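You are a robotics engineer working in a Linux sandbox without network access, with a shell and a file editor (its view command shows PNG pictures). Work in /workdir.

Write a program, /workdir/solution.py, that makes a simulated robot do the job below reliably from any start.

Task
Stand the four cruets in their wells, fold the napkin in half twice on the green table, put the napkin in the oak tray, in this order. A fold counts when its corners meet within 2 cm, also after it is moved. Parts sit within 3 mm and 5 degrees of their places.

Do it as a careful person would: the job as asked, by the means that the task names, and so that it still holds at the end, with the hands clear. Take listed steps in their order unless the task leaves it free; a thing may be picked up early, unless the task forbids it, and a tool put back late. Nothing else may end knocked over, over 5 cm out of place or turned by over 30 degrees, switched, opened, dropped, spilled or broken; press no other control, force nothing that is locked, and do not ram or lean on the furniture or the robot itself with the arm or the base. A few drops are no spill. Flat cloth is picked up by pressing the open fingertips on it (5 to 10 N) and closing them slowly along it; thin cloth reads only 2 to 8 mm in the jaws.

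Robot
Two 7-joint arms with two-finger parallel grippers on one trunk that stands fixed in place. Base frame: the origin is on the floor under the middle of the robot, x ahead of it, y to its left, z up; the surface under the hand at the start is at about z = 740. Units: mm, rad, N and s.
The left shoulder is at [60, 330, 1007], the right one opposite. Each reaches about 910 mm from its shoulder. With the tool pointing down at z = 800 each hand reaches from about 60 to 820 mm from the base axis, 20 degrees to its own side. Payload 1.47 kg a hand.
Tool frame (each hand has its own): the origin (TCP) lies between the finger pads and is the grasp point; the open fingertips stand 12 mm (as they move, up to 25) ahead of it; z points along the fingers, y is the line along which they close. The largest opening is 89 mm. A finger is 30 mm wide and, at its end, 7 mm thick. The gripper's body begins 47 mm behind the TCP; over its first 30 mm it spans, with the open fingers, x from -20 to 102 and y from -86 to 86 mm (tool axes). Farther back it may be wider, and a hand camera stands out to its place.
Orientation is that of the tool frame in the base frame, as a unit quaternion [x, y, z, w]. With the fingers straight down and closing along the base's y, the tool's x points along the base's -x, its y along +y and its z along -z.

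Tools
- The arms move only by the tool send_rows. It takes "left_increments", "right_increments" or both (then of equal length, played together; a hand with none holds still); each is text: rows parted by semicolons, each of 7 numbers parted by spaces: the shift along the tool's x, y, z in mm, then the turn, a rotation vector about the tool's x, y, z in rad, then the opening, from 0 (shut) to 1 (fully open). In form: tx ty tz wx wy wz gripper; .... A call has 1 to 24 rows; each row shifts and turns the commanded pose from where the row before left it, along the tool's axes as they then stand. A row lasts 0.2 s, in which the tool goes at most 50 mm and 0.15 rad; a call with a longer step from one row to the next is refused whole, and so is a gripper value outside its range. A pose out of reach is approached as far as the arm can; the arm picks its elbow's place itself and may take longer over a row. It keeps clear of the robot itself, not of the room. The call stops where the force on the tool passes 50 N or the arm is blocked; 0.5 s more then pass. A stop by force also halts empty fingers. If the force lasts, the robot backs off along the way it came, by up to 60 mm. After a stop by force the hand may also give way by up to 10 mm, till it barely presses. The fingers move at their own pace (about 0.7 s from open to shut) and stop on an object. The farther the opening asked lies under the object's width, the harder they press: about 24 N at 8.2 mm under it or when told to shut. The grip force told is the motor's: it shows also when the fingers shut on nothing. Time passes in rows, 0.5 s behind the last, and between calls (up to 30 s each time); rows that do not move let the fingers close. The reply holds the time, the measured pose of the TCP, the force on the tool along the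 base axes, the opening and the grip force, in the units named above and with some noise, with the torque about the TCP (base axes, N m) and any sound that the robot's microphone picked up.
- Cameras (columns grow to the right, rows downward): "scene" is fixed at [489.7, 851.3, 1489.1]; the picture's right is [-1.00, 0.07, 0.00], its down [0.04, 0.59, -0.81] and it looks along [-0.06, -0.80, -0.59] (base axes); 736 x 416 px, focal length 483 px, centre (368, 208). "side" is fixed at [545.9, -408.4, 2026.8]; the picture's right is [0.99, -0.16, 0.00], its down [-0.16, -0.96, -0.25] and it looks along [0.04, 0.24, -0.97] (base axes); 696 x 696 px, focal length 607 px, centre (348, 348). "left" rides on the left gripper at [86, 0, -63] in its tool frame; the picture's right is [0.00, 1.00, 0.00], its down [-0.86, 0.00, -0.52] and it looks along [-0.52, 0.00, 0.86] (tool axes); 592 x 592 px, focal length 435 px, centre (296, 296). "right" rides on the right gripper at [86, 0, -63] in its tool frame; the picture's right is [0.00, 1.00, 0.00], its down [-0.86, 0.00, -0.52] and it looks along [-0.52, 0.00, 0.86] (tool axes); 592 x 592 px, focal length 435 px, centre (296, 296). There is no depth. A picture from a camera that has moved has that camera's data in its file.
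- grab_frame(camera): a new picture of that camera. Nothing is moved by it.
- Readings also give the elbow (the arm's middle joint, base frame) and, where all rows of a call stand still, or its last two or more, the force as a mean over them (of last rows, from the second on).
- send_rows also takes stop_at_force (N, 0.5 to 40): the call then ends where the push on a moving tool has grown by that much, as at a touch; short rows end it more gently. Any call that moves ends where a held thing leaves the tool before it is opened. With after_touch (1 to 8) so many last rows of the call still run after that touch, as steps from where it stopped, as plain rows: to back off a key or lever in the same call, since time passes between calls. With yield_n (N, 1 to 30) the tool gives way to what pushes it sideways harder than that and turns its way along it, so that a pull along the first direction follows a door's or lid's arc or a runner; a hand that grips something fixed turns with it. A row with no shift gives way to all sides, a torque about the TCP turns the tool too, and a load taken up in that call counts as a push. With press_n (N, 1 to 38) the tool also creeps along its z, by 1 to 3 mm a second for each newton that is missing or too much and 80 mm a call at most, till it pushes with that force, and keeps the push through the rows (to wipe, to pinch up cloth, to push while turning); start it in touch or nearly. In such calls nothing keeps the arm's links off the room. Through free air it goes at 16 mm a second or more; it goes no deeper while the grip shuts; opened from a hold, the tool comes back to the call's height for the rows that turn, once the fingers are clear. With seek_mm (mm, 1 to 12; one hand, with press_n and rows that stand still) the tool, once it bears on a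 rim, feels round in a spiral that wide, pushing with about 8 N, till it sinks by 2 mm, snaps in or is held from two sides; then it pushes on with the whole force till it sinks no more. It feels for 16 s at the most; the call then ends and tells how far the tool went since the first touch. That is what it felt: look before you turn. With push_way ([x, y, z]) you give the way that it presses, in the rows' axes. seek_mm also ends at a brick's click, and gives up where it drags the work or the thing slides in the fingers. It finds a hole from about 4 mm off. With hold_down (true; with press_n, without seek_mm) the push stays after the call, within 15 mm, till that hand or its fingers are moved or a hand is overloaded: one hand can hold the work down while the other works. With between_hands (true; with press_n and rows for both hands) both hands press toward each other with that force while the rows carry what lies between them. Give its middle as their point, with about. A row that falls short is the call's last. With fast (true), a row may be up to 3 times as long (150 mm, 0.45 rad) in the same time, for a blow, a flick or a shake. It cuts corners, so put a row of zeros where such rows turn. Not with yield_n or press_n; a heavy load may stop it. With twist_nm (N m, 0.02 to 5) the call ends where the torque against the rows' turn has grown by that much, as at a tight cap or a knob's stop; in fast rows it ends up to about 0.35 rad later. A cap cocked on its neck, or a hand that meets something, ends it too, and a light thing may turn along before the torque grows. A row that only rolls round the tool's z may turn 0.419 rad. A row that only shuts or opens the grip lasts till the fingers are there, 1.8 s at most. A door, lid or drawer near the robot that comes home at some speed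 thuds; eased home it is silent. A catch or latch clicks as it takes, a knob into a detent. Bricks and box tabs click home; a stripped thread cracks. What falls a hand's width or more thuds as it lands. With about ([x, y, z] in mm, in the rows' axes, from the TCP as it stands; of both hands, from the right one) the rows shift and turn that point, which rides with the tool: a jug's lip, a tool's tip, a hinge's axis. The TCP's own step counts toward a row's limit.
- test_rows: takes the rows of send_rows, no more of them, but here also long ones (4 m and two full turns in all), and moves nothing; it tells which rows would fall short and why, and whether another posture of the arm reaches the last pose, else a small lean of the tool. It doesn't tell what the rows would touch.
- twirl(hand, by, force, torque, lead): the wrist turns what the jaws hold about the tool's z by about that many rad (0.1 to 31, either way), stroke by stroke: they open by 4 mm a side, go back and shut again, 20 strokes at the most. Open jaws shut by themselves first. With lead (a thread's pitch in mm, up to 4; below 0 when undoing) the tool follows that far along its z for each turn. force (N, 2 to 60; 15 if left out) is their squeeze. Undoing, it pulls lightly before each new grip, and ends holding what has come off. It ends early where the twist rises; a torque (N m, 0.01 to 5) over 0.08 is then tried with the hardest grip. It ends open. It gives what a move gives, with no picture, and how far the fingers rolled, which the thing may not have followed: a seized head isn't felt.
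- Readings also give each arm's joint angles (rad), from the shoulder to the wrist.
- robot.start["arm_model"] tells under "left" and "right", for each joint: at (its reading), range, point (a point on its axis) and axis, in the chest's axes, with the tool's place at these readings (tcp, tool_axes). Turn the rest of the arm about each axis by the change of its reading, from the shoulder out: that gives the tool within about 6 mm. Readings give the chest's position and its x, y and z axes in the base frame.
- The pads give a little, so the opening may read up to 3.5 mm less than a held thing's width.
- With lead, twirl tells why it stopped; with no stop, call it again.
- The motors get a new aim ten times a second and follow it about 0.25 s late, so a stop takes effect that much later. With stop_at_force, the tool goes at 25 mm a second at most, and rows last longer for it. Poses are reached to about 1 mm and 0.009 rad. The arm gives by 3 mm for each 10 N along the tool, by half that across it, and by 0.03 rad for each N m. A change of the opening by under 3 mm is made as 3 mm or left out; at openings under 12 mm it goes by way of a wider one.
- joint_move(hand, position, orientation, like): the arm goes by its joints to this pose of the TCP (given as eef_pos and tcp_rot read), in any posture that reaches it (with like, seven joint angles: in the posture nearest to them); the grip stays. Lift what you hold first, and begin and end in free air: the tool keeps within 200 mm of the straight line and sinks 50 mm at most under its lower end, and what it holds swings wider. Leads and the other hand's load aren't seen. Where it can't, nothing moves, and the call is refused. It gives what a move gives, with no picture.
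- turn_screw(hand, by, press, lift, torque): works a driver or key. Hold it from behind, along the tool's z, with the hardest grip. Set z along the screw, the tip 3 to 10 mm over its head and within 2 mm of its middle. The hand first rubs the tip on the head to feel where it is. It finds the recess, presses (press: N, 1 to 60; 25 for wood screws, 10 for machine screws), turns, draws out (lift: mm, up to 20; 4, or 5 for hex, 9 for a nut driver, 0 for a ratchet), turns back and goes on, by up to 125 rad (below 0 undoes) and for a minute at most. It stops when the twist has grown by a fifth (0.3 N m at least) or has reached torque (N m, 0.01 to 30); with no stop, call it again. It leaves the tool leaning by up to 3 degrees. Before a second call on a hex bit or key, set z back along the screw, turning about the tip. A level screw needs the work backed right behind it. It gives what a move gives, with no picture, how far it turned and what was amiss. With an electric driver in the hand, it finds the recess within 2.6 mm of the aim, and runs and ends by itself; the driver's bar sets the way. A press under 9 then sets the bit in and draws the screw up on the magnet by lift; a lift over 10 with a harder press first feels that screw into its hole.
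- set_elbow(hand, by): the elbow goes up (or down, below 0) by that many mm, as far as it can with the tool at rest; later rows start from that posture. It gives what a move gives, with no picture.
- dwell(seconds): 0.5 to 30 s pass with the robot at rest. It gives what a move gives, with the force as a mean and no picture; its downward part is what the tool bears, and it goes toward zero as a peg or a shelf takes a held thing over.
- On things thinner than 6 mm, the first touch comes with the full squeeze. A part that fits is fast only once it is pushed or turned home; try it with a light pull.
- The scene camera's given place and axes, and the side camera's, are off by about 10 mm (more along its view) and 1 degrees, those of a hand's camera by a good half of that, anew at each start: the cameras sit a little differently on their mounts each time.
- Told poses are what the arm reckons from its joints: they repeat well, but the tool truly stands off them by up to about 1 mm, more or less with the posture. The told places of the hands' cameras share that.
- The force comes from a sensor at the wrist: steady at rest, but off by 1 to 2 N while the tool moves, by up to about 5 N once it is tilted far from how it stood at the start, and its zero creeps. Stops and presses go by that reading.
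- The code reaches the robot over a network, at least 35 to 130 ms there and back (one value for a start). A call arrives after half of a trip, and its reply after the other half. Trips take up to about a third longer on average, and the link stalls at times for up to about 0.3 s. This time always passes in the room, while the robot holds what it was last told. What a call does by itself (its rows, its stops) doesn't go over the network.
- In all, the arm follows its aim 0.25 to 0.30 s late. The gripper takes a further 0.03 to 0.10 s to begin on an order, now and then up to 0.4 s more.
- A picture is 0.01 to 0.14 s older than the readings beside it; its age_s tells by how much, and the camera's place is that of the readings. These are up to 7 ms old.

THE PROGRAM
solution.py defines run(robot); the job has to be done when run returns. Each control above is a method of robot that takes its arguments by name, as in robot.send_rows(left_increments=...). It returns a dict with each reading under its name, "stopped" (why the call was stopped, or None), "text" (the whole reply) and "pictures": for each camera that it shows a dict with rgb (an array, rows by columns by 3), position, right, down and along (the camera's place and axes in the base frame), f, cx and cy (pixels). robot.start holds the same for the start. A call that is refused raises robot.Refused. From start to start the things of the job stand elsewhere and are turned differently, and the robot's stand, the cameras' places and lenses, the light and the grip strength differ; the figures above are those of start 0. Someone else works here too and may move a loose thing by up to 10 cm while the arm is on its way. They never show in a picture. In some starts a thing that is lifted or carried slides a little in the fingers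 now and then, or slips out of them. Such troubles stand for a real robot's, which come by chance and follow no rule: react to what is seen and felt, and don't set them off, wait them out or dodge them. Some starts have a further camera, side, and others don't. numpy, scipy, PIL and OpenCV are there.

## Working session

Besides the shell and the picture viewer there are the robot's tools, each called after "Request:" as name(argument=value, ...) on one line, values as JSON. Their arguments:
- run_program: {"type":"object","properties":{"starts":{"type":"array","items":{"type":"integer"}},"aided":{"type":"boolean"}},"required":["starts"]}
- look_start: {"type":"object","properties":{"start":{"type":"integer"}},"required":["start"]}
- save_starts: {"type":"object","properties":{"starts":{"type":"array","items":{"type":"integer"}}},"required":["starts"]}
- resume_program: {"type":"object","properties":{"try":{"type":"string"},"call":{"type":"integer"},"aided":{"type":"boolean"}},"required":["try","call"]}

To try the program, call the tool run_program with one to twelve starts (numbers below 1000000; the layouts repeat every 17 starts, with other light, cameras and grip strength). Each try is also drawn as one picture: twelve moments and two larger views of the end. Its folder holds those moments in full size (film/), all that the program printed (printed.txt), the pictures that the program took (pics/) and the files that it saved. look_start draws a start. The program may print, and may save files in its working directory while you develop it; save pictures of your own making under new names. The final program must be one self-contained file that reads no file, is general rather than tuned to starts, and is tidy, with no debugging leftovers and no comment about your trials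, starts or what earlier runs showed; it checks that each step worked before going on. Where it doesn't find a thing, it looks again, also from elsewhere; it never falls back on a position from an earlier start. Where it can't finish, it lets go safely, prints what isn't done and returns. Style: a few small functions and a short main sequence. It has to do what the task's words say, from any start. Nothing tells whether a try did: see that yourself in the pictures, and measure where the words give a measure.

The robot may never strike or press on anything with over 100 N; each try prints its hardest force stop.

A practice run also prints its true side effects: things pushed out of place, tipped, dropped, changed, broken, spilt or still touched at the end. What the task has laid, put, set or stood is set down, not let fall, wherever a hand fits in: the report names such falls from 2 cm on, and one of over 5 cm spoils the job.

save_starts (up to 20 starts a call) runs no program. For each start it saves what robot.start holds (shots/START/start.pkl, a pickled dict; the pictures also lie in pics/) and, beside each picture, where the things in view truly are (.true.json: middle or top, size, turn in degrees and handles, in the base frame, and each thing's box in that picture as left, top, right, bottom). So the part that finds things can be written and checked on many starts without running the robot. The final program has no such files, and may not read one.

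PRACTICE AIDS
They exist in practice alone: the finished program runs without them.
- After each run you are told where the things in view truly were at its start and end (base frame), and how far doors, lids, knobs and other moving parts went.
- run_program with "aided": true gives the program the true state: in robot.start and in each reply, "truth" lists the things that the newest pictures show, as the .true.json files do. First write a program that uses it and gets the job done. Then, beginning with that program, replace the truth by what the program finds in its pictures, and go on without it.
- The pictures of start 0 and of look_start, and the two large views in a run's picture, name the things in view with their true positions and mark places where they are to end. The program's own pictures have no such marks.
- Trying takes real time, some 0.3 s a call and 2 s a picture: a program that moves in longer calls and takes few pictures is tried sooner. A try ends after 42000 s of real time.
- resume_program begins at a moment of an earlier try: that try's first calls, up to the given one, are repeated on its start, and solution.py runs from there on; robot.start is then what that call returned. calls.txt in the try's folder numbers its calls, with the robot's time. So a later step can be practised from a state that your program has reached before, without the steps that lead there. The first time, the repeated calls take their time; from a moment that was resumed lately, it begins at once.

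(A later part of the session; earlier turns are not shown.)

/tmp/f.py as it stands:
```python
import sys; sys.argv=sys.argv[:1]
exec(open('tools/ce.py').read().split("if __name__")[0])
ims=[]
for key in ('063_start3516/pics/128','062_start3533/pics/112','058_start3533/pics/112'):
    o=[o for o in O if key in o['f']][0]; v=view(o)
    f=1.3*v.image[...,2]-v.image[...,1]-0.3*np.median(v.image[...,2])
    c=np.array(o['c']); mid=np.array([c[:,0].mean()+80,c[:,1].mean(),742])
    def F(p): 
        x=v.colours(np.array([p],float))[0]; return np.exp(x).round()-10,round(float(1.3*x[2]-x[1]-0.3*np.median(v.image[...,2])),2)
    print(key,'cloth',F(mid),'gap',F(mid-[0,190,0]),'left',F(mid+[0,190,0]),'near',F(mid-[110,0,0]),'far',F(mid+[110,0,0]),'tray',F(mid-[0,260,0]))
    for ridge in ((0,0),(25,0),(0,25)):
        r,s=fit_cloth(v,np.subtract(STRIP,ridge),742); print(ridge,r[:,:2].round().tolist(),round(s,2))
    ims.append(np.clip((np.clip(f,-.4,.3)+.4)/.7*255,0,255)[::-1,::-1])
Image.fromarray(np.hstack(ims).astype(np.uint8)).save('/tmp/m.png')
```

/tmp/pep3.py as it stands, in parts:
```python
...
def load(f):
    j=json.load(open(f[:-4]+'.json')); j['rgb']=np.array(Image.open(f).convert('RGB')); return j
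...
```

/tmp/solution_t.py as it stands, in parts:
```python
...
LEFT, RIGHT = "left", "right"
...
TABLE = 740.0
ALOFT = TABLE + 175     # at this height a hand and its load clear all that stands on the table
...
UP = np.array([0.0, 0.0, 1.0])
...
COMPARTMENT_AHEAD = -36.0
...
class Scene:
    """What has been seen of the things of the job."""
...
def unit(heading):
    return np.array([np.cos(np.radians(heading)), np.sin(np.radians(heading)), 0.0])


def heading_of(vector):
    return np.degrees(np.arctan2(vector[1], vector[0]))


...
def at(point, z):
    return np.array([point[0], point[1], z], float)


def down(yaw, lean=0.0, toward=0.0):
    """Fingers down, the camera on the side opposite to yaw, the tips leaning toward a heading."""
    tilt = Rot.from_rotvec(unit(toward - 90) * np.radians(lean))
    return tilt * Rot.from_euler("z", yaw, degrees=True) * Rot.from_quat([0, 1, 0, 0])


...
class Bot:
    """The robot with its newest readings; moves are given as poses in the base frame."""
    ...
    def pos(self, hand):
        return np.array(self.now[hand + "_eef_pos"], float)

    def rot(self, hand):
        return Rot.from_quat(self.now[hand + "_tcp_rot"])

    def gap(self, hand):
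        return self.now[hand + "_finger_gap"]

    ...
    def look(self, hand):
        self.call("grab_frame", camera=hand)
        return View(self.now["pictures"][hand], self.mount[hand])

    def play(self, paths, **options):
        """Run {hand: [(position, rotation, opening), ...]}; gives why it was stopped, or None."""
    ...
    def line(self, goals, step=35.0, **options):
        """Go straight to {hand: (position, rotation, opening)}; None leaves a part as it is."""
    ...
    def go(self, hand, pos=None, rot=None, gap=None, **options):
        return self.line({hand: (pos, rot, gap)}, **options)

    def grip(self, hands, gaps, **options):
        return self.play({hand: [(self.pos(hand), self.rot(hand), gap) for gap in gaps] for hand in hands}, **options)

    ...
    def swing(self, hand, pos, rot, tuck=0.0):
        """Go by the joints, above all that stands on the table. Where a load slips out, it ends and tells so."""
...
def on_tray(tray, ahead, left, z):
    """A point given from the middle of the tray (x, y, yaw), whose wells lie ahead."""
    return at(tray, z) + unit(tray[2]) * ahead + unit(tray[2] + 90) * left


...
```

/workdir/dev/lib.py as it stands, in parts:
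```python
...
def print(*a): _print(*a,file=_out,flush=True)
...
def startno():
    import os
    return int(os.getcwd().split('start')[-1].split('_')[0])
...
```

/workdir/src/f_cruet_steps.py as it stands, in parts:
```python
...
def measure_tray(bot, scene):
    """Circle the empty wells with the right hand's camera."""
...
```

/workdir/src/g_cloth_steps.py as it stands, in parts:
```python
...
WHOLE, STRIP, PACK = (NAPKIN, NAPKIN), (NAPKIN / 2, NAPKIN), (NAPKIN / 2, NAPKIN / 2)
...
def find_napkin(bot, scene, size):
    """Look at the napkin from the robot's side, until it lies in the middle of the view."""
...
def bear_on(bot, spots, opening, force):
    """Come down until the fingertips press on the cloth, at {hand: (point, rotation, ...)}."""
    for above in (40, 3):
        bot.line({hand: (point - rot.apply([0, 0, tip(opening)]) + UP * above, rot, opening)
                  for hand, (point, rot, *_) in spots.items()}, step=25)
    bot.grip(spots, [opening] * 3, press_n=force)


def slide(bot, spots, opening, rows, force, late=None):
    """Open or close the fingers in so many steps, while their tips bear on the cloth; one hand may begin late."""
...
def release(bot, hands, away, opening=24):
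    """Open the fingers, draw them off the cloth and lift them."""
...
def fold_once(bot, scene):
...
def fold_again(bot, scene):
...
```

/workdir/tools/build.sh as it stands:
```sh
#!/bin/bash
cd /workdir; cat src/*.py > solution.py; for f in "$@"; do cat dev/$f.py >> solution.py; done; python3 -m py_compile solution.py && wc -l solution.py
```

```bash
cd /workdir && cat > tools/grip.py <<'E'
import glob,json,sys,numpy as np
R=[]
for n in sys.argv[1:]:
  for f in sorted(glob.glob(f'/workdir/runs/{n}_*/log.txt')):
    for l in open(f):
        if l.startswith('GRIP'): r=json.loads(l[5:]); r['k']=f.split('start')[1][:4]; R.append(r)
        if l.startswith(('Stopped','Traceback')): print(f,l)
for v in sorted({r['v'] for r in R}):
    print('==',v)
    for r in R:
        if r['v']==v: print(' ',r['k'],r['i'],*[r[s][0] if r.get(s) else None for s in('s0','s1','s2','s3')],'g',r['g1'],r['g2'],r['g3'])
E
python3 tools/grip.py 097
```

```text
== cur
  3516 0 [-2, -1] [-1, -1] [0, -1] [-1, 0] g [8.1, 11.9] [3.3, 21.1] [3.3, 20.9]
  3521 3 [-2, -2] [-1, -1] [-1, -2] [-2, 1] g [6.9, 9.4] [3.2, 20.8] [3.2, 20.9]
  3523 1 [-3, 1] [-3, 2] [-4, 2] [-3, 1] g [6.8, 19.1] [4.9, 4.3] [3.5, 22.4]
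  3527 1 [-1, -1] [-1, -2] [-1, -1] [0, -2] g [4.0, 12.4] [3.6, 21.4] [3.6, 20.9]
  3528 0 [-4, -3] [-3, -2] [-4, -2] [-3, -1] g [3.7, 27.9] [3.7, 17.6] [3.7, 16.9]
  3530 2 [-2, -1] [-2, -1] [0, -8] [-1, -9] g [5.9, 6.9] [3.9, 6.9] [2.8, 27.2]
  3538 2 [-1, 0] [-2, -1] [-1, -1] [-1, -1] g [3.5, 28.2] [3.5, 16.2] [3.5, 16.5]
  3540 0 [-3, 1] [-4, 1] [-4, 1] [-3, 1] g [3.8, 21.5] [3.5, 20.8] [3.5, 21.4]
  3544 0 [0, -1] [-1, -1] [0, -1] [0, -1] g [3.4, 28.0] [4.2, 10.2] [3.4, 19.4]
  3545 3 [-2, -2] [-1, -2] [-1, -8] [-2, -9] g [6.8, 7.7] [3.6, 3.3] [2.8, 20.1]
== free
  3516 2 [-1, 2] [-1, 1] [-1, 2] [-1, 1] g [12.9, 2.6] [4.1, 20.4] [3.7, 21.1]
  3521 1 [-1, -1] [-2, -1] [-1, -1] [-2, -1] g [10.8, 2.2] [6.9, 13.0] [3.7, 21.3]
  3523 3 [-3, 0] [-2, 2] [-2, 2] [-3, 1] g [12.7, 2.3] [8.1, 17.1] [3.5, 22.4]
  3525 1 [-2, -1] [-1, -1] [-1, -1] [-1, -2] g [13.3, 3.5] [7.5, 16.9] [4.4, 7.5]
  3527 3 [-1, -1] [0, -1] [0, -1] [0, -1] g [11.2, 3.1] [4.0, 20.7] [3.6, 21.2]
  3528 2 [-3, -1] [-3, -1] [-22, -24] [-26, -28] g [13.3, 5.6] [8.2, 12.7] [3.7, 27.9]
  3530 0 [-2, -1] [-2, -1] [-2, -1] [-2, -1] g [12.0, 1.3] [3.6, 28.0] [3.1, 28.1]
  3533 1 [-1, 0] [0, 0] [-1, 0] [-1, 1] g [12.9, 2.8] [3.3, 27.8] [3.3, 27.6]
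  3538 0 [-2, -2] [-2, -2] [-2, -2] [-2, -2] g [13.2, 4.0] [3.5, 28.2] [3.5, 27.3]
  3540 2 [-3, 2] [-2, 1] [-2, 1] [-1, 2] g [12.2, 2.9] [3.5, 20.9] [3.2, 20.8]
  3544 2 [-10, -14] [-8, -15] [-8, -16] [-9, -16] g [12.9, 0.6] [4.6, 4.0] [2.7, 27.2]
  3545 1 [-2, 0] [-2, -1] [-2, -2] [-1, 1] g [13.2, 3.0] [6.0, 6.6] [3.6, 21.1]
== raise
  3516 1 [-1, 0] [-1, 0] [-1, 0] [-1, 4] g [4.1, 20.9] [3.7, 20.3] [3.7, 20.6]
  3521 0 [-1, -1] [-1, -1] [-1, -2] [-1, -1] g [4.4, 12.6] [4.4, 13.6] [3.7, 16.6]
  3523 2 [-3, 1] [-2, 2] [-3, 1] [-3, 1] g [7.6, 16.6] [5.1, 3.7] [3.5, 22.0]
  3525 0 [-2, -1] [-2, -1] [-2, -1] [-2, -1] g [4.4, 7.1] [3.6, 27.9] [3.1, 27.7]
  3527 2 [0, -2] [-1, -1] [0, -1] [-1, -1] g [7.2, 17.5] [4.7, 5.3] [3.6, 21.3]
  3528 1 [-4, -2] [-3, 0] [-3, -1] [-3, -1] g [7.1, 17.3] [3.7, 27.9] [3.7, 27.8]
  3530 3 [-1, -9] [0, -10] [-1, -9] [-1, -10] g [2.5, 27.5] [2.8, 28.1] [2.8, 28.5]
  3533 0 [0, 0] [0, 0] [-1, 0] [-1, 1] g [8.2, 14.3] [3.6, 27.8] [3.3, 27.2]
  3540 1 [-3, 1] [-3, 2] [-3, 3] [-3, 4] g [4.5, 13.0] [3.5, 20.3] [3.2, 21.0]
  3544 1 [0, -1] [-1, -1] [-2, -5] [-9, -17] g [6.1, 8.7] [3.4, 27.9] [3.0, 27.9]
  3545 0 [-2, -2] [-2, -1] [-2, -1] [-2, -1] g [6.8, 17.9] [4.8, 5.6] [3.2, 28.2]
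== up
  3516 3 [0, -1] [0, -1] [-1, 0] [0, 0] g [14.1, 3.4] [6.3, 10.3] [3.7, 21.0]
  3521 2 [-2, 0] [-1, -1] [-1, -1] [-2, 0] g [12.4, 0.5] [3.7, 20.6] [3.2, 21.4]
  3523 0 [-4, -1] [-3, 1] [-3, 1] [-3, 2] g [12.4, 3.5] [4.1, 22.1] [3.2, 21.8]
  3525 2 [-2, -2] [-2, -2] [-2, -2] [-2, -2] g [12.0, 5.3] [3.6, 27.7] [3.1, 27.6]
  3527 0 [0, -1] [-1, -2] [-1, -1] [0, -1] g [11.5, 6.3] [4.3, 13.5] [3.6, 21.5]
  3528 3 [-25, -28] [-24, -28] [-24, -30] [-22, -34] g [13.6, 3.3] [3.7, 27.6] [3.7, 27.7]
  3530 1 [-2, -1] [-2, -1] [-1, -3] [-3, 0] g [12.0, 1.2] [3.1, 27.6] [3.1, 27.2]
  3533 2 [-1, 0] [0, 1] [0, 1] [0, 2] g [10.6, 0.8] [3.3, 28.3] [3.3, 27.8]
  3538 1 [-2, -2] [-2, -2] [-1, -1] [-1, -1] g [11.7, 0.7] [3.5, 28.0] [3.5, 28.0]
  3540 3 [-1, 2] [-2, 2] [-1, 3] [-1, 2] g [12.5, 2.7] [3.5, 20.8] [3.5, 20.7]
  3544 3 [-10, -16] [-9, -17] [-10, -17] [-12, -20] g [14.8, 10.5] [9.9, 27.2] [9.5, 26.1]
  3545 2 [-1, 0] [-1, -1] [-1, -5] [-2, 0] g [12.8, 2.5] [4.0, 10.0] [3.2, 27.9]
```

```bash
cd /workdir && cat > dev/e51.py <<'E'

_TRAY=[559.9,-331.3,0.0]
def _peek(bot,tag):
    bot.look(RIGHT); t=K.get('napkin'); c=np.array(t['own_corners'])
    print(tag,bot.now['time_s'],bot.pos(RIGHT),bot.gap(RIGHT),bot.now['right_grasp_force'],bot.now['right_force'],(c[2]-c[1])[:2],c[0])
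def _run(robot):
    bot,scene=Bot(robot),Scene(); scene.tray=np.array(_TRAY); bot.asked[RIGHT]=0
    _peek(bot,'pinched')
    bot.grip([RIGHT],[0,0]); _peek(bot,'0')
    bot.grip([RIGHT],[3.2]); _peek(bot,'3.2')
    bot.grip([RIGHT],[0]); _peek(bot,'0')
    bot.play({RIGHT: [(bot.pos(RIGHT) + UP * 18, bot.rot(RIGHT), 0)] * 5}); _peek(bot,'lifted')
    bot.go(RIGHT, at(bot.pos(RIGHT) - unit(91) * 10, TABLE + 50), step=20); _peek(bot,'50')
    for left, z in ((190, 90), (60, 90), (-65, 50)):
        bot.go(RIGHT, on_tray(scene.tray, COMPARTMENT_AHEAD + 2, left, TABLE + z), down(scene.tray[2] - 180), step=20)
    _peek(bot,str(left))
E
tools/build.sh log e51
```

```text
1347 solution.py
```

Request:
resume_program(try="094_start3705", call=315, aided=true)

```text
start 3705: the program ran to its end; ended at 455 s after 15 calls; force stops 0; side effects: tt napkin is still touched; picture: runs/098_start3705/film.png
truly, at the start (base frame, mm): salt shaker middle [389.0, 217.0, 771.0], turned 177.0 degrees; pepper shaker middle [458.0, 300.0, 773.0], turned -67.0 degrees; vinegar cruet middle [601.0, 382.0, 785.0], turned -100.0 degrees; oil cruet middle [683.0, 264.0, 785.0], turned 56.0 degrees; napkin middle [578.0, 68.0, 742.0], its own corners [[768.0, -73.0, 741.0], [723.0, 249.0, 741.0], [390.0, 204.0, 740.0], [432.0, -116.0, 741.0]], 98% lying open; green table top [745.0, -33.0, 740.0], turned 90.0 degrees; oak tray top [524.0, -330.0, 748.0], turned 90.0 degrees; oak tray middle [560.0, -330.0, 752.0], turned -90.0 degrees
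truly, at the end (base frame, mm): salt shaker middle [680.0, -233.0, 779.0], turned 172.0 degrees; pepper shaker middle [678.0, -287.0, 781.0], turned -78.0 degrees; vinegar cruet middle [680.0, -348.0, 793.0], turned -125.0 degrees; oil cruet middle [680.0, -417.0, 793.0], turned 34.0 degrees; napkin middle [521.0, -334.0, 754.0], its own corners [[441.0, -253.0, 749.0], [441.0, -252.0, 750.0], [424.0, -279.0, 749.0], [439.0, -261.0, 749.0]], 24% lying open; green table top [745.0, -33.0, 740.0], turned 90.0 degrees; oak tray top [524.0, -330.0, 748.0], turned 90.0 degrees; oak tray middle [560.0, -330.0, 752.0], turned -90.0 degrees
```

```bash
cd /workdir && cat $(ls -d runs/* | tail -1)/log.txt | cut -c1-200
```

```text
pinched 443.0 [508.  -19.8 766.6] 7.1 7.7 [0.4, -3.4, 12.1] [-2. -4.] [424. 120. 741.]
0 444.2 [507.9 -19.7 766.6] 7.1 7.9 [0.4, -3.2, 11.8] [-2. -4.] [424. 120. 741.]
3.2 445.7 [507.8 -19.7 766.9] 3.7 27.7 [-0.2, -0.7, 1.3] [-4. -9.] [422. 122. 741.]
0 446.6 [507.8 -19.7 766.9] 3.7 27.6 [-0.1, -0.7, 1.3] [-4. -9.] [422. 122. 741.]
lifted 448.3 [504.2 -18.6 777.2] 3.7 27.4 [0.0, -0.1, -0.2] [ -7. -11.] [422. 124. 742.]
50 449.2 [504.1 -28.  789.5] 3.7 28.2 [0.0, 0.0, -0.2] [-11. -18.] [420. 111. 741.]
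-65 455.4 [ 526.5 -397.2  790.8] 3.7 28.0 [-0.1, 0.0, -0.2] [-16. -27.] [ 441. -253.  749.]
END real 581 t 455.4 TRUE pairs 8 31 all 31 top 783 [[441, -253], [440, -252], [424, -279], [439, -261]]
```

```bash
cd /workdir && tail -3 runs/097_start3528/calls.txt && grep spot_cloth runs/097_start3528/log.txt | tail -3 | cut -c1-220; grep measure_tray runs/097_start3528/log.txt; cat > dev/e53.py <<'E'

# one hand strokes the top ply of the pack
import pickle
def _st(bot,scene,tag):
    find_napkin(bot,scene,PACK); c=np.array(K['napkin']['own_corners'])[:,:2]
    print('ST',tag,[[round(x) for x in d] for d in (c[2]-c[1],c[1]-c[0],c[3]-c[0])],c[0],K['napkin']['top_z'],'straight %.2f'%scene.straight)
def _comb(bot,scene,across,start,by,turn,F):
    fr,fl,nl,nr=scene.napkin
    u=unit(heading_of(fl+nl-fr-nr)); p=at(nr+(fr-nr)*across+u*start,TABLE+3); rot=down(heading_of(u)+180)
    bot.swing(RIGHT,at(p,ALOFT),rot,60)
    bear_on(bot,{RIGHT:(p,rot,0)},24,F)
    bot.line({RIGHT:(bot.pos(RIGHT)+unit(heading_of(u)+turn)*by,None,None)},step=3,press_n=F)
    release(bot,[RIGHT],UP*40)
def _run(robot):
    if 'arm_model' not in robot.start:
        robot.start['arm_model']=pickle.load(open(sorted(__import__('glob').glob('/workdir/shots/*/start.pkl'))[0],'rb'))['arm_model']
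    bot,scene=Bot(robot),Scene(); scene.tray=np.array([460,-330,0.]); scene.napkin=np.array([[500,-30,742.]]*4)
    _st(bot,scene,'start')
    for i in range(3):
        _comb(bot,scene,0.22,100,25,0,4); _st(bot,scene,'near')
    _comb(bot,scene,0.78,100,25,0,4); _st(bot,scene,'far')
E
tools/build.sh log e53
```

```text
159 241.9 s joint_move
160 243.7 s joint_move
161 243.8 s grab_frame
108 t179 spot_cloth [[585, -81], [601, 86], [432, 103], [421, -65]] [168. 170. 168. 165.] 0.93 TRUE pairs 13 3 all 16 top 758 [[435, 100], [434, 103], [431, 102], [430, 88]]
128 t216 spot_cloth [[594, -97], [579, 69], [401, 85], [423, -100]] [166. 179. 186. 171.] 0.72 TRUE pairs 13 38 all 38 top 759 [[431, 79], [430, 82], [405, 54], [426, 67]]
145 t244 spot_cloth [[593, -114], [581, 53], [385, 43], [431, -130]] [167. 196. 179. 162.] 0.76 TRUE pairs 13 38 all 38 top 763 [[415, 42], [413, 44], [392, 12], [412, 29]]
23 t28 measure_tray [ 459.8 -330.    -0.1] [-0.2 -0.  -0.1] [ 0.3 -3.6  2.8 -2.7  5.  -0.6]
1352 solution.py
```

Request:
resume_program(try="097_start3528", call=161, aided=true)

```text
start 3528: the program ran to its end; ended at 309 s after 50 calls; force stops 0; side effects: none; picture: runs/099_start3528/film.png
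truly, at the start (base frame, mm): salt shaker middle [593.0, 268.0, 771.0], turned 111.0 degrees; pepper shaker middle [343.0, 316.0, 773.0], turned -168.0 degrees; vinegar cruet middle [490.0, 387.0, 785.0], turned 0.0 degrees; oil cruet middle [766.0, 340.0, 785.0], turned -51.0 degrees; napkin middle [447.0, 63.0, 741.0], its own corners [[642.0, -75.0, 741.0], [583.0, 256.0, 741.0], [254.0, 198.0, 741.0], [307.0, -129.0, 741.0]], 100% lying open; green table top [645.0, -33.0, 740.0], turned 90.0 degrees; oak tray top [424.0, -330.0, 748.0], turned 90.0 degrees; oak tray middle [460.0, -330.0, 752.0], turned -90.0 degrees
truly, at the end (base frame, mm): salt shaker middle [593.0, 268.0, 771.0], turned 111.0 degrees; pepper shaker middle [343.0, 316.0, 773.0], turned -168.0 degrees; vinegar cruet middle [490.0, 387.0, 785.0], turned 0.0 degrees; oil cruet middle [766.0, 340.0, 785.0], turned -51.0 degrees; napkin middle [489.0, 56.0, 743.0], its own corners [[410.0, 137.0, 741.0], [408.0, 140.0, 742.0], [390.0, 113.0, 741.0], [406.0, 124.0, 741.0]], 27% lying open; green table top [645.0, -33.0, 740.0], turned 90.0 degrees; oak tray top [424.0, -330.0, 748.0], turned 90.0 degrees
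```

```bash
cd /workdir && d=$(ls -d runs/* | tail -1); grep -v "^[0-9]* t[0-9]* \(is_neat\)" $d/log.txt | cut -c1-200; python3 - $d <<'E'
from PIL import Image
import glob,sys,json
fs=[f for f in sorted(glob.glob(sys.argv[1]+'/pics/*_right.png')) if json.load(open(f[:-3]+'json'))['position'][2]>1150][-5:]
o=Image.new('RGB',(360*5,360))
for k,f in enumerate(fs): o.paste(Image.open(f).convert('RGB').crop((170,140,410,380)).resize((360,360),Image.LANCZOS),(360*k,0))
o.save('/tmp/a.png')
E
```

```text
2 t245 spot_cloth [[604, -111], [571, 56], [416, 47], [431, -129]] [170. 156. 177. 174.] 0.66 TRUE pairs 13 38 all 38 top 763 [[415, 42], [413, 44], [392, 12], [412, 29]]
ST start [[-21, -32], [-2, 2], [-3, -13]] [415.  42.] 763.0 straight 0.66
14 t261 spot_cloth [[594, -88], [587, 78], [417, 72], [425, -108]] [166. 170. 180. 170.] 0.69 TRUE pairs 13 38 all 38 top 762 [[414, 66], [412, 69], [390, 38], [410, 54]]
ST near [[-22, -31], [-2, 3], [-4, -12]] [414.  66.] 762.0 straight 0.69
26 t277 spot_cloth [[597, -62], [570, 101], [415, 97], [414, -87]] [165. 155. 185. 185.] 0.69 TRUE pairs 13 38 all 38 top 762 [[414, 91], [412, 94], [390, 63], [410, 79]]
ST near [[-22, -31], [-2, 3], [-4, -12]] [414.  91.] 762.0 straight 0.69
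38 t293 spot_cloth [[593, -43], [571, 121], [419, 122], [418, -61]] [165. 153. 183. 176.] 0.74 TRUE pairs 13 38 all 38 top 762 [[415, 116], [413, 119], [390, 89], [410, 104]]
ST near [[-23, -30], [-2, 3], [-5, -12]] [415. 116.] 762.0 straight 0.74
50 t309 spot_cloth [[589, -18], [582, 147], [414, 143], [414, -39]] [165. 168. 182. 176.] 0.72 TRUE pairs 14 32 all 32 top 760 [[410, 137], [408, 140], [390, 113], [406, 124]]
ST far [[-18, -27], [-2, 3], [-4, -13]] [410. 137.] 760.0 straight 0.72
END real 720 t 308.7 TRUE pairs 14 32 all 32 top 760 [[410, 137], [408, 140], [390, 113], [406, 124]]
```

View /tmp/a.png

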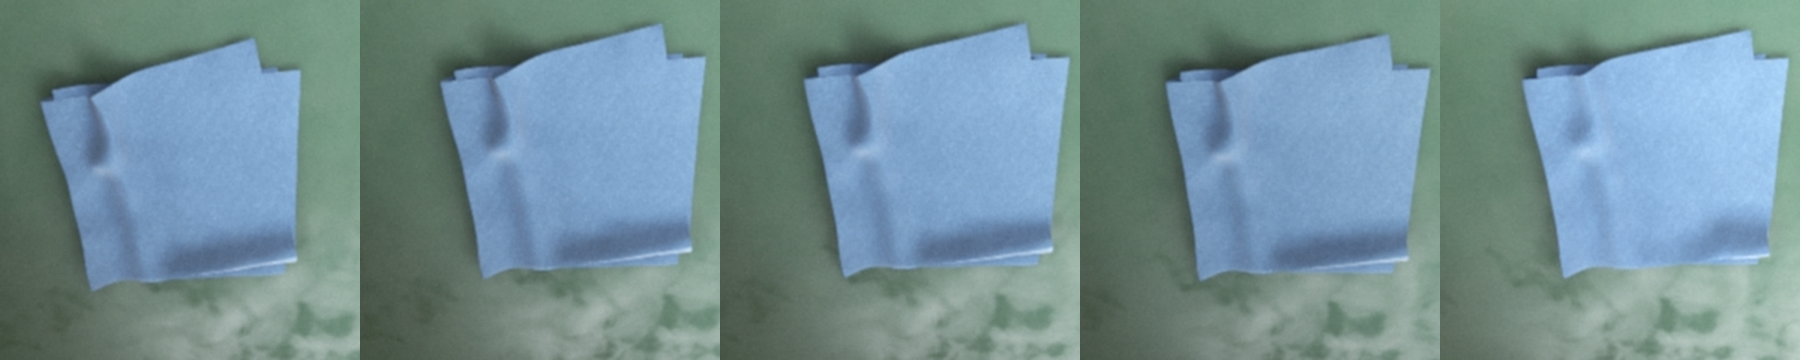

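```bash
cd /workdir && cat > dev/e52.py <<'E'

# ways to finish the grip on the pack, without a second grip
def _pk(bot):
    r=bot.robot.grab_frame(camera='right')
    t=[t for t in r['truth'] if t['name']=='napkin']
    if not t: return None
    c=np.array(t[0]['own_corners'])[:,:2]; return [[round(x) for x in d] for d in (c[2]-c[1],c[1]-c[0],c[3]-c[0])]
def _gf(bot): return [bot.gap(RIGHT),bot.now['right_grasp_force']]
def _d():
    c=np.array(K['napkin']['own_corners'])[:,:2]; return [[round(x) for x in d] for d in (c[2]-c[1],c[1]-c[0],c[3]-c[0])]
VS=['none','two','up']
def _run(robot):
    k=startno(); H=RIGHT
    bot,scene=Bot(robot),Scene(); measure_tray(bot,scene)
    try:
        fold_once(bot,scene); fold_again(bot,scene); home=scene.napkin.mean(axis=0)
        for i in range(12):
            v=VS[(i+k)%len(VS)]
            far_right, _, _, near_right = scene.napkin
            inward = unit(heading_of(far_right - near_right) + 90)
            point, rot = at((far_right + near_right) / 2 + inward * 5, TABLE + 4), down(heading_of(inward) + 90)
            out=dict(v=v,i=i,s0=_d()); bot.swing(H, at(point, ALOFT), rot, 120)
            spots={H:(point,rot,inward/2)}
            bear_on(bot,spots,50,12)
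            if v=='none': slide(bot,spots,0,10,12)
            else: slide(bot,spots,12,8,12)
            out.update(g1=_gf(bot)); p,r,g=bot.pos(H),bot.rot(H),bot.gap(H)
            if v=='two': slide(bot,spots,0,1,4)
            if v=='up': bot.play({H:[(p+UP*2,r,x) for x in (12,12,0,0)]})
            out.update(g2=_gf(bot))
            bot.play({H: [(bot.pos(H) + UP * 18, bot.rot(H), 0)] * 5}); out.update(g3=_gf(bot),s2=_pk(bot))
            bot.go(H, at(bot.pos(H) - inward * 10, TABLE + 50), step=20); p=bot.pos(H)
            bot.go(H, [home[0],p[1]-5,TABLE+90], down(180), step=20)
            bot.go(H, [home[0],p[1]-45,TABLE+42], step=10); out.update(s3=_pk(bot),g4=_gf(bot))
            print('GRIP',json.dumps(out))
            bot.go(H, bot.pos(H) - [0,10,0], None, 30, step=5)
            bot.go(H, bot.pos(H) + [0,-10,40], step=10)
            q=at(bot.pos(H)+[0,115,0],TABLE+3)
            bear_on(bot,{H:(q,down(180),0)},24,4)
            bot.line({H:(bot.pos(H)+[0,np.clip(home[1]-q[1]+12,5,90),0],None,None)},step=5,press_n=4)
            release(bot,[H],UP*40); scene.napkin=np.array([home]*4)
            find_napkin(bot, scene, PACK)
    except Failed as e: print('Stopped',e)
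E
cat > tools/grip.py <<'E'
import glob,json,sys,numpy as np
R=[]
for n in sys.argv[1:]:
  for f in sorted(glob.glob(f'/workdir/runs/{n}_*/log.txt')):
    for l in open(f):
        if l.startswith('GRIP'): r=json.loads(l[5:]); r['k']=f.split('start')[1][:4]; R.append(r)
        if l.startswith(('Stopped','Traceback')): print(f,l)
N=np.linalg.norm
for v in sorted({r['v'] for r in R}):
    A=[r for r in R if r['v']==v and N(r['s0'][0])<7]
    print('==',v,len(A),'of',sum(r['v']==v for r in R),'force after lift',np.sort([r['g3'][1] for r in A])[:12].tolist(),'gaps',np.percentile([r['g3'][0] for r in A],[0,10,50,90,100]).round(1).tolist())
    for r in A:
        if not r['s3'] or N(r['s3'][0])>6 or r['g4'][1]<4 or r['g4'][0]<2.7 or r['g3'][0]>5: print(' ',r['k'],r['i'],*[r[s][0] if r.get(s) else None for s in('s0','s2','s3')],'g',r['g1'],r['g2'],r['g3'],r['g4'])
E
tools/build.sh log e52
```

```text
1374 solution.py
```

Request:
run_program(starts=[3516,3521,3523,3525,3527,3528,3530,3533,3538,3540,3544,3545], aided=true)

```text
start 3516: the program ran to its end; ended at 578 s after 385 calls; force stops 0; side effects: none; picture: runs/100_start3516/film.png
truly, at the start (base frame, mm): salt shaker middle [550.0, 281.0, 771.0], turned -129.0 degrees; pepper shaker middle [653.0, 342.0, 773.0], turned 91.0 degrees; vinegar cruet middle [408.0, 330.0, 785.0], turned 124.0 degrees; oil cruet middle [737.0, 279.0, 785.0], turned -90.0 degrees; napkin middle [521.0, 6.0, 741.0], its own corners [[701.0, -150.0, 741.0], [675.0, 186.0, 741.0], [341.0, 160.0, 741.0], [363.0, -170.0, 741.0]], 100% lying open; green table top [695.0, -33.0, 740.0], turned 90.0 degrees; oak tray top [474.0, -330.0, 748.0], turned 90.0 degrees; oak tray middle [510.0, -330.0, 752.0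], turned -90.0 degrees
truly, at the end (base frame, mm): salt shaker middle [550.0, 281.0, 771.0], turned -129.0 degrees; pepper shaker middle [653.0, 342.0, 773.0], turned 91.0 degrees; vinegar cruet middle [408.0, 330.0, 785.0], turned 124.0 degrees; oil cruet middle [737.0, 279.0, 785.0], turned -90.0 degrees; napkin middle [499.0, 12.0, 743.0], its own corners [[420.0, 96.0, 741.0], [420.0, 99.0, 742.0], [412.0, 82.0, 744.0], [415.0, 83.0, 741.0]], 26% lying open; green table top [695.0, -33.0, 740.0], turned 90.0 degrees; oak tray top [474.0, -330.0, 748.0], turned 90.0 degrees

start 3521: the program ran to its end; ended at 599 s after 386 calls; force stops 0; side effects: none; picture: runs/100_start3521/film.png
truly, at the start (base frame, mm): salt shaker middle [296.0, 328.0, 771.0], turned -48.0 degrees; pepper shaker middle [296.0, 390.0, 773.0], turned -177.0 degrees; vinegar cruet middle [480.0, 376.0, 785.0], turned 64.0 degrees; oil cruet middle [706.0, 302.0, 785.0], turned 84.0 degrees; napkin middle [445.0, 82.0, 741.0], its own corners [[636.0, -60.0, 741.0], [586.0, 273.0, 741.0], [254.0, 222.0, 741.0], [300.0, -105.0, 741.0]], 100% lying open; green table top [595.0, 17.0, 740.0], turned 90.0 degrees; oak tray top [374.0, -280.0, 748.0], turned 90.0 degrees; oak tray middle [410.0, -280.0, 752.0], turned -90.0 degrees
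truly, at the end (base frame, mm): salt shaker middle [296.0, 328.0, 771.0], turned -48.0 degrees; pepper shaker middle [296.0, 390.0, 773.0], turned -177.0 degrees; vinegar cruet middle [480.0, 376.0, 785.0], turned 64.0 degrees; oil cruet middle [706.0, 302.0, 785.0], turned 84.0 degrees; napkin middle [500.0, 63.0, 743.0], its own corners [[428.0, 153.0, 741.0], [427.0, 156.0, 742.0], [416.0, 134.0, 742.0], [426.0, 144.0, 741.0]], 28% lying open; green table top [595.0, 17.0, 740.0], turned 90.0 degrees; oak tray top [374.0, -280.0, 748.0], turned 90.0 degrees

start 3523: the program ran to its end; ended at 578 s after 384 calls; force stops 0; side effects: none; picture: runs/100_start3523/film.png
truly, at the start (base frame, mm): salt shaker middle [575.0, 254.0, 771.0], turned 114.0 degrees; pepper shaker middle [456.0, 369.0, 773.0], turned 58.0 degrees; vinegar cruet middle [427.0, 229.0, 785.0], turned -125.0 degrees; oil cruet middle [605.0, 356.0, 785.0], turned -62.0 degrees; napkin middle [563.0, 6.0, 741.0], its own corners [[766.0, -120.0, 741.0], [689.0, 205.0, 741.0], [362.0, 130.0, 741.0], [435.0, -193.0, 741.0]], 100% lying open; green table top [745.0, -33.0, 740.0], turned 90.0 degrees; oak tray top [524.0, -330.0, 748.0], turned 90.0 degrees; oak tray middle [560.0, -330.0, 752.0], turned -90.0 degrees
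truly, at the end (base frame, mm): salt shaker middle [575.0, 254.0, 771.0], turned 114.0 degrees; pepper shaker middle [456.0, 369.0, 773.0], turned 58.0 degrees; vinegar cruet middle [427.0, 229.0, 785.0], turned -125.0 degrees; oil cruet middle [605.0, 356.0, 785.0], turned -62.0 degrees; napkin middle [505.0, 21.0, 742.0], its own corners [[431.0, 111.0, 742.0], [434.0, 112.0, 742.0], [429.0, 99.0, 744.0], [428.0, 102.0, 741.0]], 27% lying open; green table top [745.0, -33.0, 740.0], turned 90.0 degrees; oak tray top [524.0, -330.0, 748.0], turned 90.0 degrees

start 3525: the program ran to its end; ended at 576 s after 384 calls; force stops 0; side effects: none; picture: runs/100_start3525/film.png
truly, at the start (base frame, mm): salt shaker middle [663.0, 227.0, 771.0], turned 57.0 degrees; pepper shaker middle [487.0, 255.0, 773.0], turned 172.0 degrees; vinegar cruet middle [361.0, 366.0, 785.0], turned -7.0 degrees; oil cruet middle [251.0, 401.0, 785.0], turned -129.0 degrees; napkin middle [408.0, 55.0, 741.0], its own corners [[592.0, -96.0, 741.0], [558.0, 238.0, 741.0], [224.0, 204.0, 741.0], [254.0, -125.0, 741.0]], 100% lying open; green table top [595.0, -33.0, 740.0], turned 90.0 degrees; oak tray top [374.0, -330.0, 748.0], turned 90.0 degrees; oak tray middle [410.0, -330.0, 752.0], turned -90.0 degrees; tray leaflet middle [780.0, -297.0, 873.0], turned -95.0 degrees
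truly, at the end (base frame, mm): salt shaker middle [663.0, 227.0, 771.0], turned 57.0 degrees; pepper shaker middle [487.0, 255.0, 773.0], turned 172.0 degrees; vinegar cruet middle [361.0, 366.0, 785.0], turned -7.0 degrees; oil cruet middle [251.0, 401.0, 785.0], turned -129.0 degrees; napkin middle [505.0, 25.0, 743.0], its own corners [[432.0, 117.0, 741.0], [430.0, 118.0, 742.0], [417.0, 91.0, 743.0], [425.0, 102.0, 741.0]], 27% lying open; green table top [595.0, -33.0, 740.0], turned 90.0 degrees; oak tray top [374.0, -330.0, 748.0], turned 90.0 degrees

start 3527: the program ran to its end; ended at 559 s after 386 calls; force stops 0; side effects: none; picture: runs/100_start3527/film.png
truly, at the start (base frame, mm): salt shaker middle [315.0, 330.0, 771.0], turned -113.0 degrees; pepper shaker middle [484.0, 406.0, 773.0], turned 5.0 degrees; vinegar cruet middle [437.0, 273.0, 785.0], turned 61.0 degrees; oil cruet middle [549.0, 380.0, 785.0], turned -164.0 degrees; napkin middle [428.0, 4.0, 741.0], its own corners [[613.0, -146.0, 741.0], [577.0, 188.0, 741.0], [243.0, 152.0, 741.0], [275.0, -177.0, 741.0]], 100% lying open; green table top [595.0, -33.0, 740.0], turned 90.0 degrees; oak tray middle [410.0, -330.0, 752.0], turned -90.0 degrees; tray leaflet middle [802.0, -276.0, 873.0], turned -79.0 degrees
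truly, at the end (base frame, mm): salt shaker middle [315.0, 330.0, 771.0], turned -113.0 degrees; pepper shaker middle [484.0, 406.0, 773.0], turned 5.0 degrees; vinegar cruet middle [437.0, 273.0, 785.0], turned 61.0 degrees; oil cruet middle [549.0, 380.0, 785.0], turned -164.0 degrees; napkin middle [499.0, 18.0, 743.0], its own corners [[417.0, 97.0, 741.0], [415.0, 100.0, 742.0], [414.0, 98.0, 742.0], [415.0, 85.0, 741.0]], 26% lying open; green table top [595.0, -33.0, 740.0], turned 90.0 degrees; oak tray top [374.0, -330.0, 748.0], turned 90.0 degrees

start 3528: the program ran to its end; ended at 577 s after 383 calls; force stops 0; side effects: none; picture: runs/100_start3528/film.png
truly, at the start (base frame, mm): salt shaker middle [593.0, 268.0, 771.0], turned 111.0 degrees; pepper shaker middle [343.0, 316.0, 773.0], turned -168.0 degrees; vinegar cruet middle [490.0, 387.0, 785.0], turned 0.0 degrees; oil cruet middle [766.0, 340.0, 785.0], turned -51.0 degrees; napkin middle [447.0, 63.0, 741.0], its own corners [[642.0, -75.0, 741.0], [583.0, 256.0, 741.0], [254.0, 198.0, 741.0], [307.0, -129.0, 741.0]], 100% lying open; green table top [645.0, -33.0, 740.0], turned 90.0 degrees; oak tray top [424.0, -330.0, 748.0], turned 90.0 degrees; oak tray middle [460.0, -330.0, 752.0], turned -90.0 degrees
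truly, at the end (base frame, mm): salt shaker middle [593.0, 268.0, 771.0], turned 111.0 degrees; pepper shaker middle [343.0, 316.0, 773.0], turned -168.0 degrees; vinegar cruet middle [490.0, 387.0, 785.0], turned 0.0 degrees; oil cruet middle [766.0, 340.0, 785.0], turned -51.0 degrees; napkin middle [507.0, 21.0, 742.0], its own corners [[432.0, 110.0, 742.0], [431.0, 111.0, 743.0], [426.0, 94.0, 744.0], [428.0, 100.0, 741.0]], 27% lying open; green table top [645.0, -33.0, 740.0], turned 90.0 degrees; oak tray top [424.0, -330.0, 748.0], turned 90.0 degrees

start 3530: the program ran to its end; ended at 566 s after 384 calls; force stops 0; side effects: none; picture: runs/100_start3530/film.png
truly, at the start (base frame, mm): salt shaker middle [424.0, 228.0, 771.0], turned 151.0 degrees; pepper shaker middle [724.0, 218.0, 773.0], turned 13.0 degrees; vinegar cruet middle [520.0, 232.0, 785.0], turned 95.0 degrees; oil cruet middle [713.0, 292.0, 785.0], turned -131.0 degrees; napkin middle [518.0, 11.0, 741.0], its own corners [[707.0, -134.0, 741.0], [661.0, 200.0, 741.0], [329.0, 154.0, 741.0], [371.0, -174.0, 741.0]], 100% lying open; green table top [695.0, -33.0, 740.0], turned 90.0 degrees; oak tray top [474.0, -330.0, 748.0], turned 90.0 degrees; oak tray middle [510.0, -330.0, 752.0], turned -90.0 degrees
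truly, at the end (base frame, mm): salt shaker middle [424.0, 228.0, 771.0], turned 151.0 degrees; pepper shaker middle [724.0, 218.0, 773.0], turned 13.0 degrees; vinegar cruet middle [520.0, 232.0, 785.0], turned 95.0 degrees; oil cruet middle [713.0, 292.0, 785.0], turned -131.0 degrees; napkin middle [505.0, 18.0, 743.0], its own corners [[434.0, 111.0, 741.0], [436.0, 114.0, 742.0], [420.0, 88.0, 743.0], [429.0, 100.0, 741.0]], 27% lying open; green table top [695.0, -33.0, 740.0], turned 90.0 degrees; oak tray top [474.0, -330.0, 748.0], turned 90.0 degrees

start 3533: the program ran to its end; ended at 582 s after 386 calls; force stops 0; side effects: none; picture: runs/100_start3533/film.png
truly, at the start (base frame, mm): salt shaker middle [550.0, 281.0, 771.0], turned -129.0 degrees; pepper shaker middle [653.0, 342.0, 773.0], turned 91.0 degrees; vinegar cruet middle [408.0, 330.0, 785.0], turned 124.0 degrees; oil cruet middle [737.0, 279.0, 785.0], turned -90.0 degrees; napkin middle [521.0, 6.0, 741.0], its own corners [[701.0, -150.0, 741.0], [675.0, 186.0, 741.0], [341.0, 160.0, 741.0], [363.0, -170.0, 741.0]], 100% lying open; green table top [695.0, -33.0, 740.0], turned 90.0 degrees; oak tray top [474.0, -330.0, 748.0], turned 90.0 degrees; oak tray middle [510.0, -330.0, 752.0], turned -90.0 degrees; tray leaflet middle [841.0, -302.0, 873.0], turned -93.0 degrees
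truly, at the end (base frame, mm): salt shaker middle [550.0, 281.0, 771.0], turned -129.0 degrees; pepper shaker middle [653.0, 342.0, 773.0], turned 91.0 degrees; vinegar cruet middle [408.0, 330.0, 785.0], turned 124.0 degrees; oil cruet middle [737.0, 279.0, 785.0], turned -90.0 degrees; napkin middle [496.0, 13.0, 743.0], its own corners [[417.0, 98.0, 742.0], [416.0, 99.0, 743.0], [412.0, 82.0, 743.0], [414.0, 87.0, 741.0]], 26% lying open; green table top [695.0, -33.0, 740.0], turned 90.0 degrees; oak tray top [474.0, -330.0, 748.0], turned 90.0 degrees

start 3538: the program ran to its end; ended at 557 s after 382 calls; force stops 0; side effects: none; picture: runs/100_start3538/film.png
truly, at the start (base frame, mm): salt shaker middle [296.0, 328.0, 771.0], turned -48.0 degrees; pepper shaker middle [296.0, 390.0, 773.0], turned -177.0 degrees; vinegar cruet middle [480.0, 376.0, 785.0], turned 64.0 degrees; oil cruet middle [706.0, 302.0, 785.0], turned 84.0 degrees; napkin middle [445.0, 82.0, 741.0], its own corners [[636.0, -60.0, 741.0], [586.0, 273.0, 741.0], [254.0, 222.0, 741.0], [300.0, -105.0, 741.0]], 100% lying open; green table top [595.0, 17.0, 740.0], turned 90.0 degrees; oak tray top [374.0, -280.0, 748.0], turned 90.0 degrees; oak tray middle [410.0, -280.0, 752.0], turned -90.0 degrees
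truly, at the end (base frame, mm): salt shaker middle [296.0, 328.0, 771.0], turned -48.0 degrees; pepper shaker middle [296.0, 390.0, 773.0], turned -177.0 degrees; vinegar cruet middle [480.0, 376.0, 785.0], turned 64.0 degrees; oil cruet middle [706.0, 302.0, 785.0], turned 84.0 degrees; napkin middle [507.0, 52.0, 743.0], its own corners [[432.0, 140.0, 742.0], [431.0, 142.0, 743.0], [427.0, 127.0, 743.0], [428.0, 130.0, 741.0]], 26% lying open; green table top [595.0, 17.0, 740.0], turned 90.0 degrees; oak tray top [374.0, -280.0, 748.0], turned 90.0 degrees

start 3540: the program ran to its end; ended at 571 s after 385 calls; force stops 0; side effects: none; picture: runs/100_start3540/film.png
truly, at the start (base frame, mm): salt shaker middle [575.0, 254.0, 771.0], turned 114.0 degrees; pepper shaker middle [456.0, 369.0, 773.0], turned 58.0 degrees; vinegar cruet middle [427.0, 229.0, 785.0], turned -125.0 degrees; oil cruet middle [605.0, 356.0, 785.0], turned -62.0 degrees; napkin middle [563.0, 6.0, 741.0], its own corners [[766.0, -120.0, 741.0], [689.0, 205.0, 741.0], [362.0, 130.0, 741.0], [435.0, -193.0, 741.0]], 100% lying open; green table top [745.0, -33.0, 740.0], turned 90.0 degrees; oak tray top [524.0, -330.0, 748.0], turned 90.0 degrees; oak tray middle [560.0, -330.0, 752.0], turned -90.0 degrees
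truly, at the end (base frame, mm): salt shaker middle [575.0, 254.0, 771.0], turned 114.0 degrees; pepper shaker middle [456.0, 369.0, 773.0], turned 58.0 degrees; vinegar cruet middle [427.0, 229.0, 785.0], turned -125.0 degrees; oil cruet middle [605.0, 356.0, 785.0], turned -62.0 degrees; napkin middle [505.0, 11.0, 743.0], its own corners [[429.0, 100.0, 741.0], [430.0, 100.0, 743.0], [419.0, 79.0, 742.0], [428.0, 91.0, 741.0]], 26% lying open; green table top [745.0, -33.0, 740.0], turned 90.0 degrees; oak tray top [524.0, -330.0, 748.0], turned 90.0 degrees

start 3544: the program ran to its end; ended at 569 s after 387 calls; force stops 0; side effects: none; picture: runs/100_start3544/film.png
truly, at the start (base frame, mm): salt shaker middle [315.0, 330.0, 771.0], turned -113.0 degrees; pepper shaker middle [484.0, 406.0, 773.0], turned 5.0 degrees; vinegar cruet middle [437.0, 273.0, 785.0], turned 61.0 degrees; oil cruet middle [549.0, 380.0, 785.0], turned -164.0 degrees; napkin middle [428.0, 4.0, 741.0], its own corners [[613.0, -146.0, 741.0], [577.0, 188.0, 741.0], [243.0, 152.0, 741.0], [275.0, -177.0, 741.0]], 100% lying open; green table top [595.0, -33.0, 740.0], turned 90.0 degrees; oak tray top [374.0, -330.0, 748.0], turned 90.0 degrees; oak tray middle [410.0, -330.0, 752.0], turned -90.0 degrees; tray leaflet middle [802.0, -276.0, 873.0], turned -79.0 degrees
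truly, at the end (base frame, mm): salt shaker middle [315.0, 330.0, 771.0], turned -113.0 degrees; pepper shaker middle [484.0, 406.0, 773.0], turned 5.0 degrees; vinegar cruet middle [437.0, 273.0, 785.0], turned 61.0 degrees; oil cruet middle [549.0, 380.0, 785.0], turned -164.0 degrees; napkin middle [506.0, 13.0, 743.0], its own corners [[433.0, 103.0, 742.0], [431.0, 104.0, 743.0], [423.0, 86.0, 743.0], [429.0, 92.0, 741.0]], 27% lying open; green table top [595.0, -33.0, 740.0], turned 90.0 degrees; oak tray top [374.0, -330.0, 748.0], turned 90.0 degrees

start 3545: the program ran to its end; ended at 587 s after 384 calls; force stops 0; side effects: none; picture: runs/100_start3545/film.png
truly, at the start (base frame, mm): salt shaker middle [593.0, 268.0, 771.0], turned 112.0 degrees; pepper shaker middle [343.0, 316.0, 773.0], turned -168.0 degrees; vinegar cruet middle [490.0, 387.0, 785.0], turned 1.0 degrees; oil cruet middle [766.0, 340.0, 785.0], turned -51.0 degrees; napkin middle [447.0, 63.0, 741.0], its own corners [[642.0, -74.0, 741.0], [583.0, 257.0, 741.0], [253.0, 198.0, 741.0], [307.0, -129.0, 741.0]], 100% lying open; green table top [645.0, -33.0, 740.0], turned 90.0 degrees; oak tray top [424.0, -330.0, 748.0], turned 90.0 degrees; oak tray middle [460.0, -330.0, 752.0], turned -90.0 degrees; tray leaflet middle [850.0, -193.0, 873.0], turned -98.0 degrees
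truly, at the end (base frame, mm): salt shaker middle [593.0, 268.0, 771.0], turned 112.0 degrees; pepper shaker middle [343.0, 316.0, 773.0], turned -168.0 degrees; vinegar cruet middle [490.0, 387.0, 785.0], turned 1.0 degrees; oil cruet middle [766.0, 340.0, 785.0], turned -51.0 degrees; napkin middle [503.0, 14.0, 744.0], its own corners [[440.0, 114.0, 741.0], [441.0, 114.0, 742.0], [414.0, 73.0, 741.0], [455.0, 60.0, 741.0]], 27% lying open; green table top [645.0, -33.0, 740.0], turned 90.0 degrees; oak tray top [424.0, -330.0, 748.0], turned 90.0 degrees
```

```bash
cd /workdir && python3 tools/grip.py 100
```

```text
== none 30 of 48 force after lift [3.4, 3.7, 4.2, 5.3, 5.6, 5.8, 5.9, 7.8, 9.0, 9.0, 9.2, 12.6] gaps [2.7, 3.1, 3.6, 4.7, 5.0]
  3523 5 [-1, 2] [-1, -2] [-3, -10] g [3.5, 22.0] [3.5, 22.0] [3.2, 22.1] [3.2, 22.1]
  3525 6 [-1, -3] [0, -5] [-2, -6] g [4.7, 8.7] [4.7, 8.7] [3.6, 5.8] [3.9, 5.5]
  3527 7 [-1, -2] [-1, -2] [-1, -2] g [7.9, 10.1] [7.9, 10.1] [5.0, 3.7] [5.0, 3.2]
  3533 4 [-1, -2] [0, -4] [-2, -12] g [5.0, 7.8] [5.0, 7.8] [3.6, 3.4] [3.6, 4.2]
  3545 4 [-4, -3] [-7, -4] [-7, -5] g [4.4, 16.9] [4.4, 16.9] [3.2, 27.8] [3.2, 28.1]
== two 29 of 48 force after lift [2.9, 5.9, 6.5, 20.5, 20.6, 20.7, 20.7, 20.8, 21.0, 21.1, 21.1, 21.2] gaps [2.7, 3.1, 3.5, 3.7, 4.6]
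  3528 7 [-1, -2] [-1, -3] [-1, -10] g [12.2, 2.8] [2.7, 27.5] [2.7, 27.8] [2.7, 27.8]
  3533 2 [-2, -2] [-3, 0] [-3, 0] g [12.9, 1.5] [5.6, 5.9] [4.3, 2.9] [4.3, 2.7]
  3538 6 [-2, -3] [0, -4] [-1, -11] g [11.7, 2.6] [4.0, 7.8] [3.3, 5.9] [3.3, 5.1]
== up 31 of 48 force after lift [4.0, 5.4, 5.8, 6.8, 7.2, 7.5, 9.2, 20.4, 20.5, 20.6, 20.6, 20.6] gaps [2.8, 3.0, 3.3, 4.4, 4.5]
  3516 11 [-3, -4] [-4, -10] [-8, -16] g [13.3, 3.7] [6.3, 10.2] [3.3, 4.0] [3.3, 3.9]
  3521 9 [-1, -2] [-3, -10] [-4, -15] g [10.8, 2.1] [4.4, 21.1] [2.8, 21.1] [2.8, 20.7]
  3530 6 [-1, -2] [-3, -8] [-5, -13] g [11.2, 2.8] [3.1, 27.8] [2.8, 27.6] [2.8, 28.0]
  3540 5 [-2, -2] [-3, -7] [-5, -12] g [9.9, 1.7] [2.9, 9.8] [2.9, 9.2] [2.9, 9.7]
  3544 4 [-2, -2] [0, -3] [-1, -11] g [11.8, 3.9] [3.4, 28.1] [3.0, 28.1] [3.0, 27.5]
```

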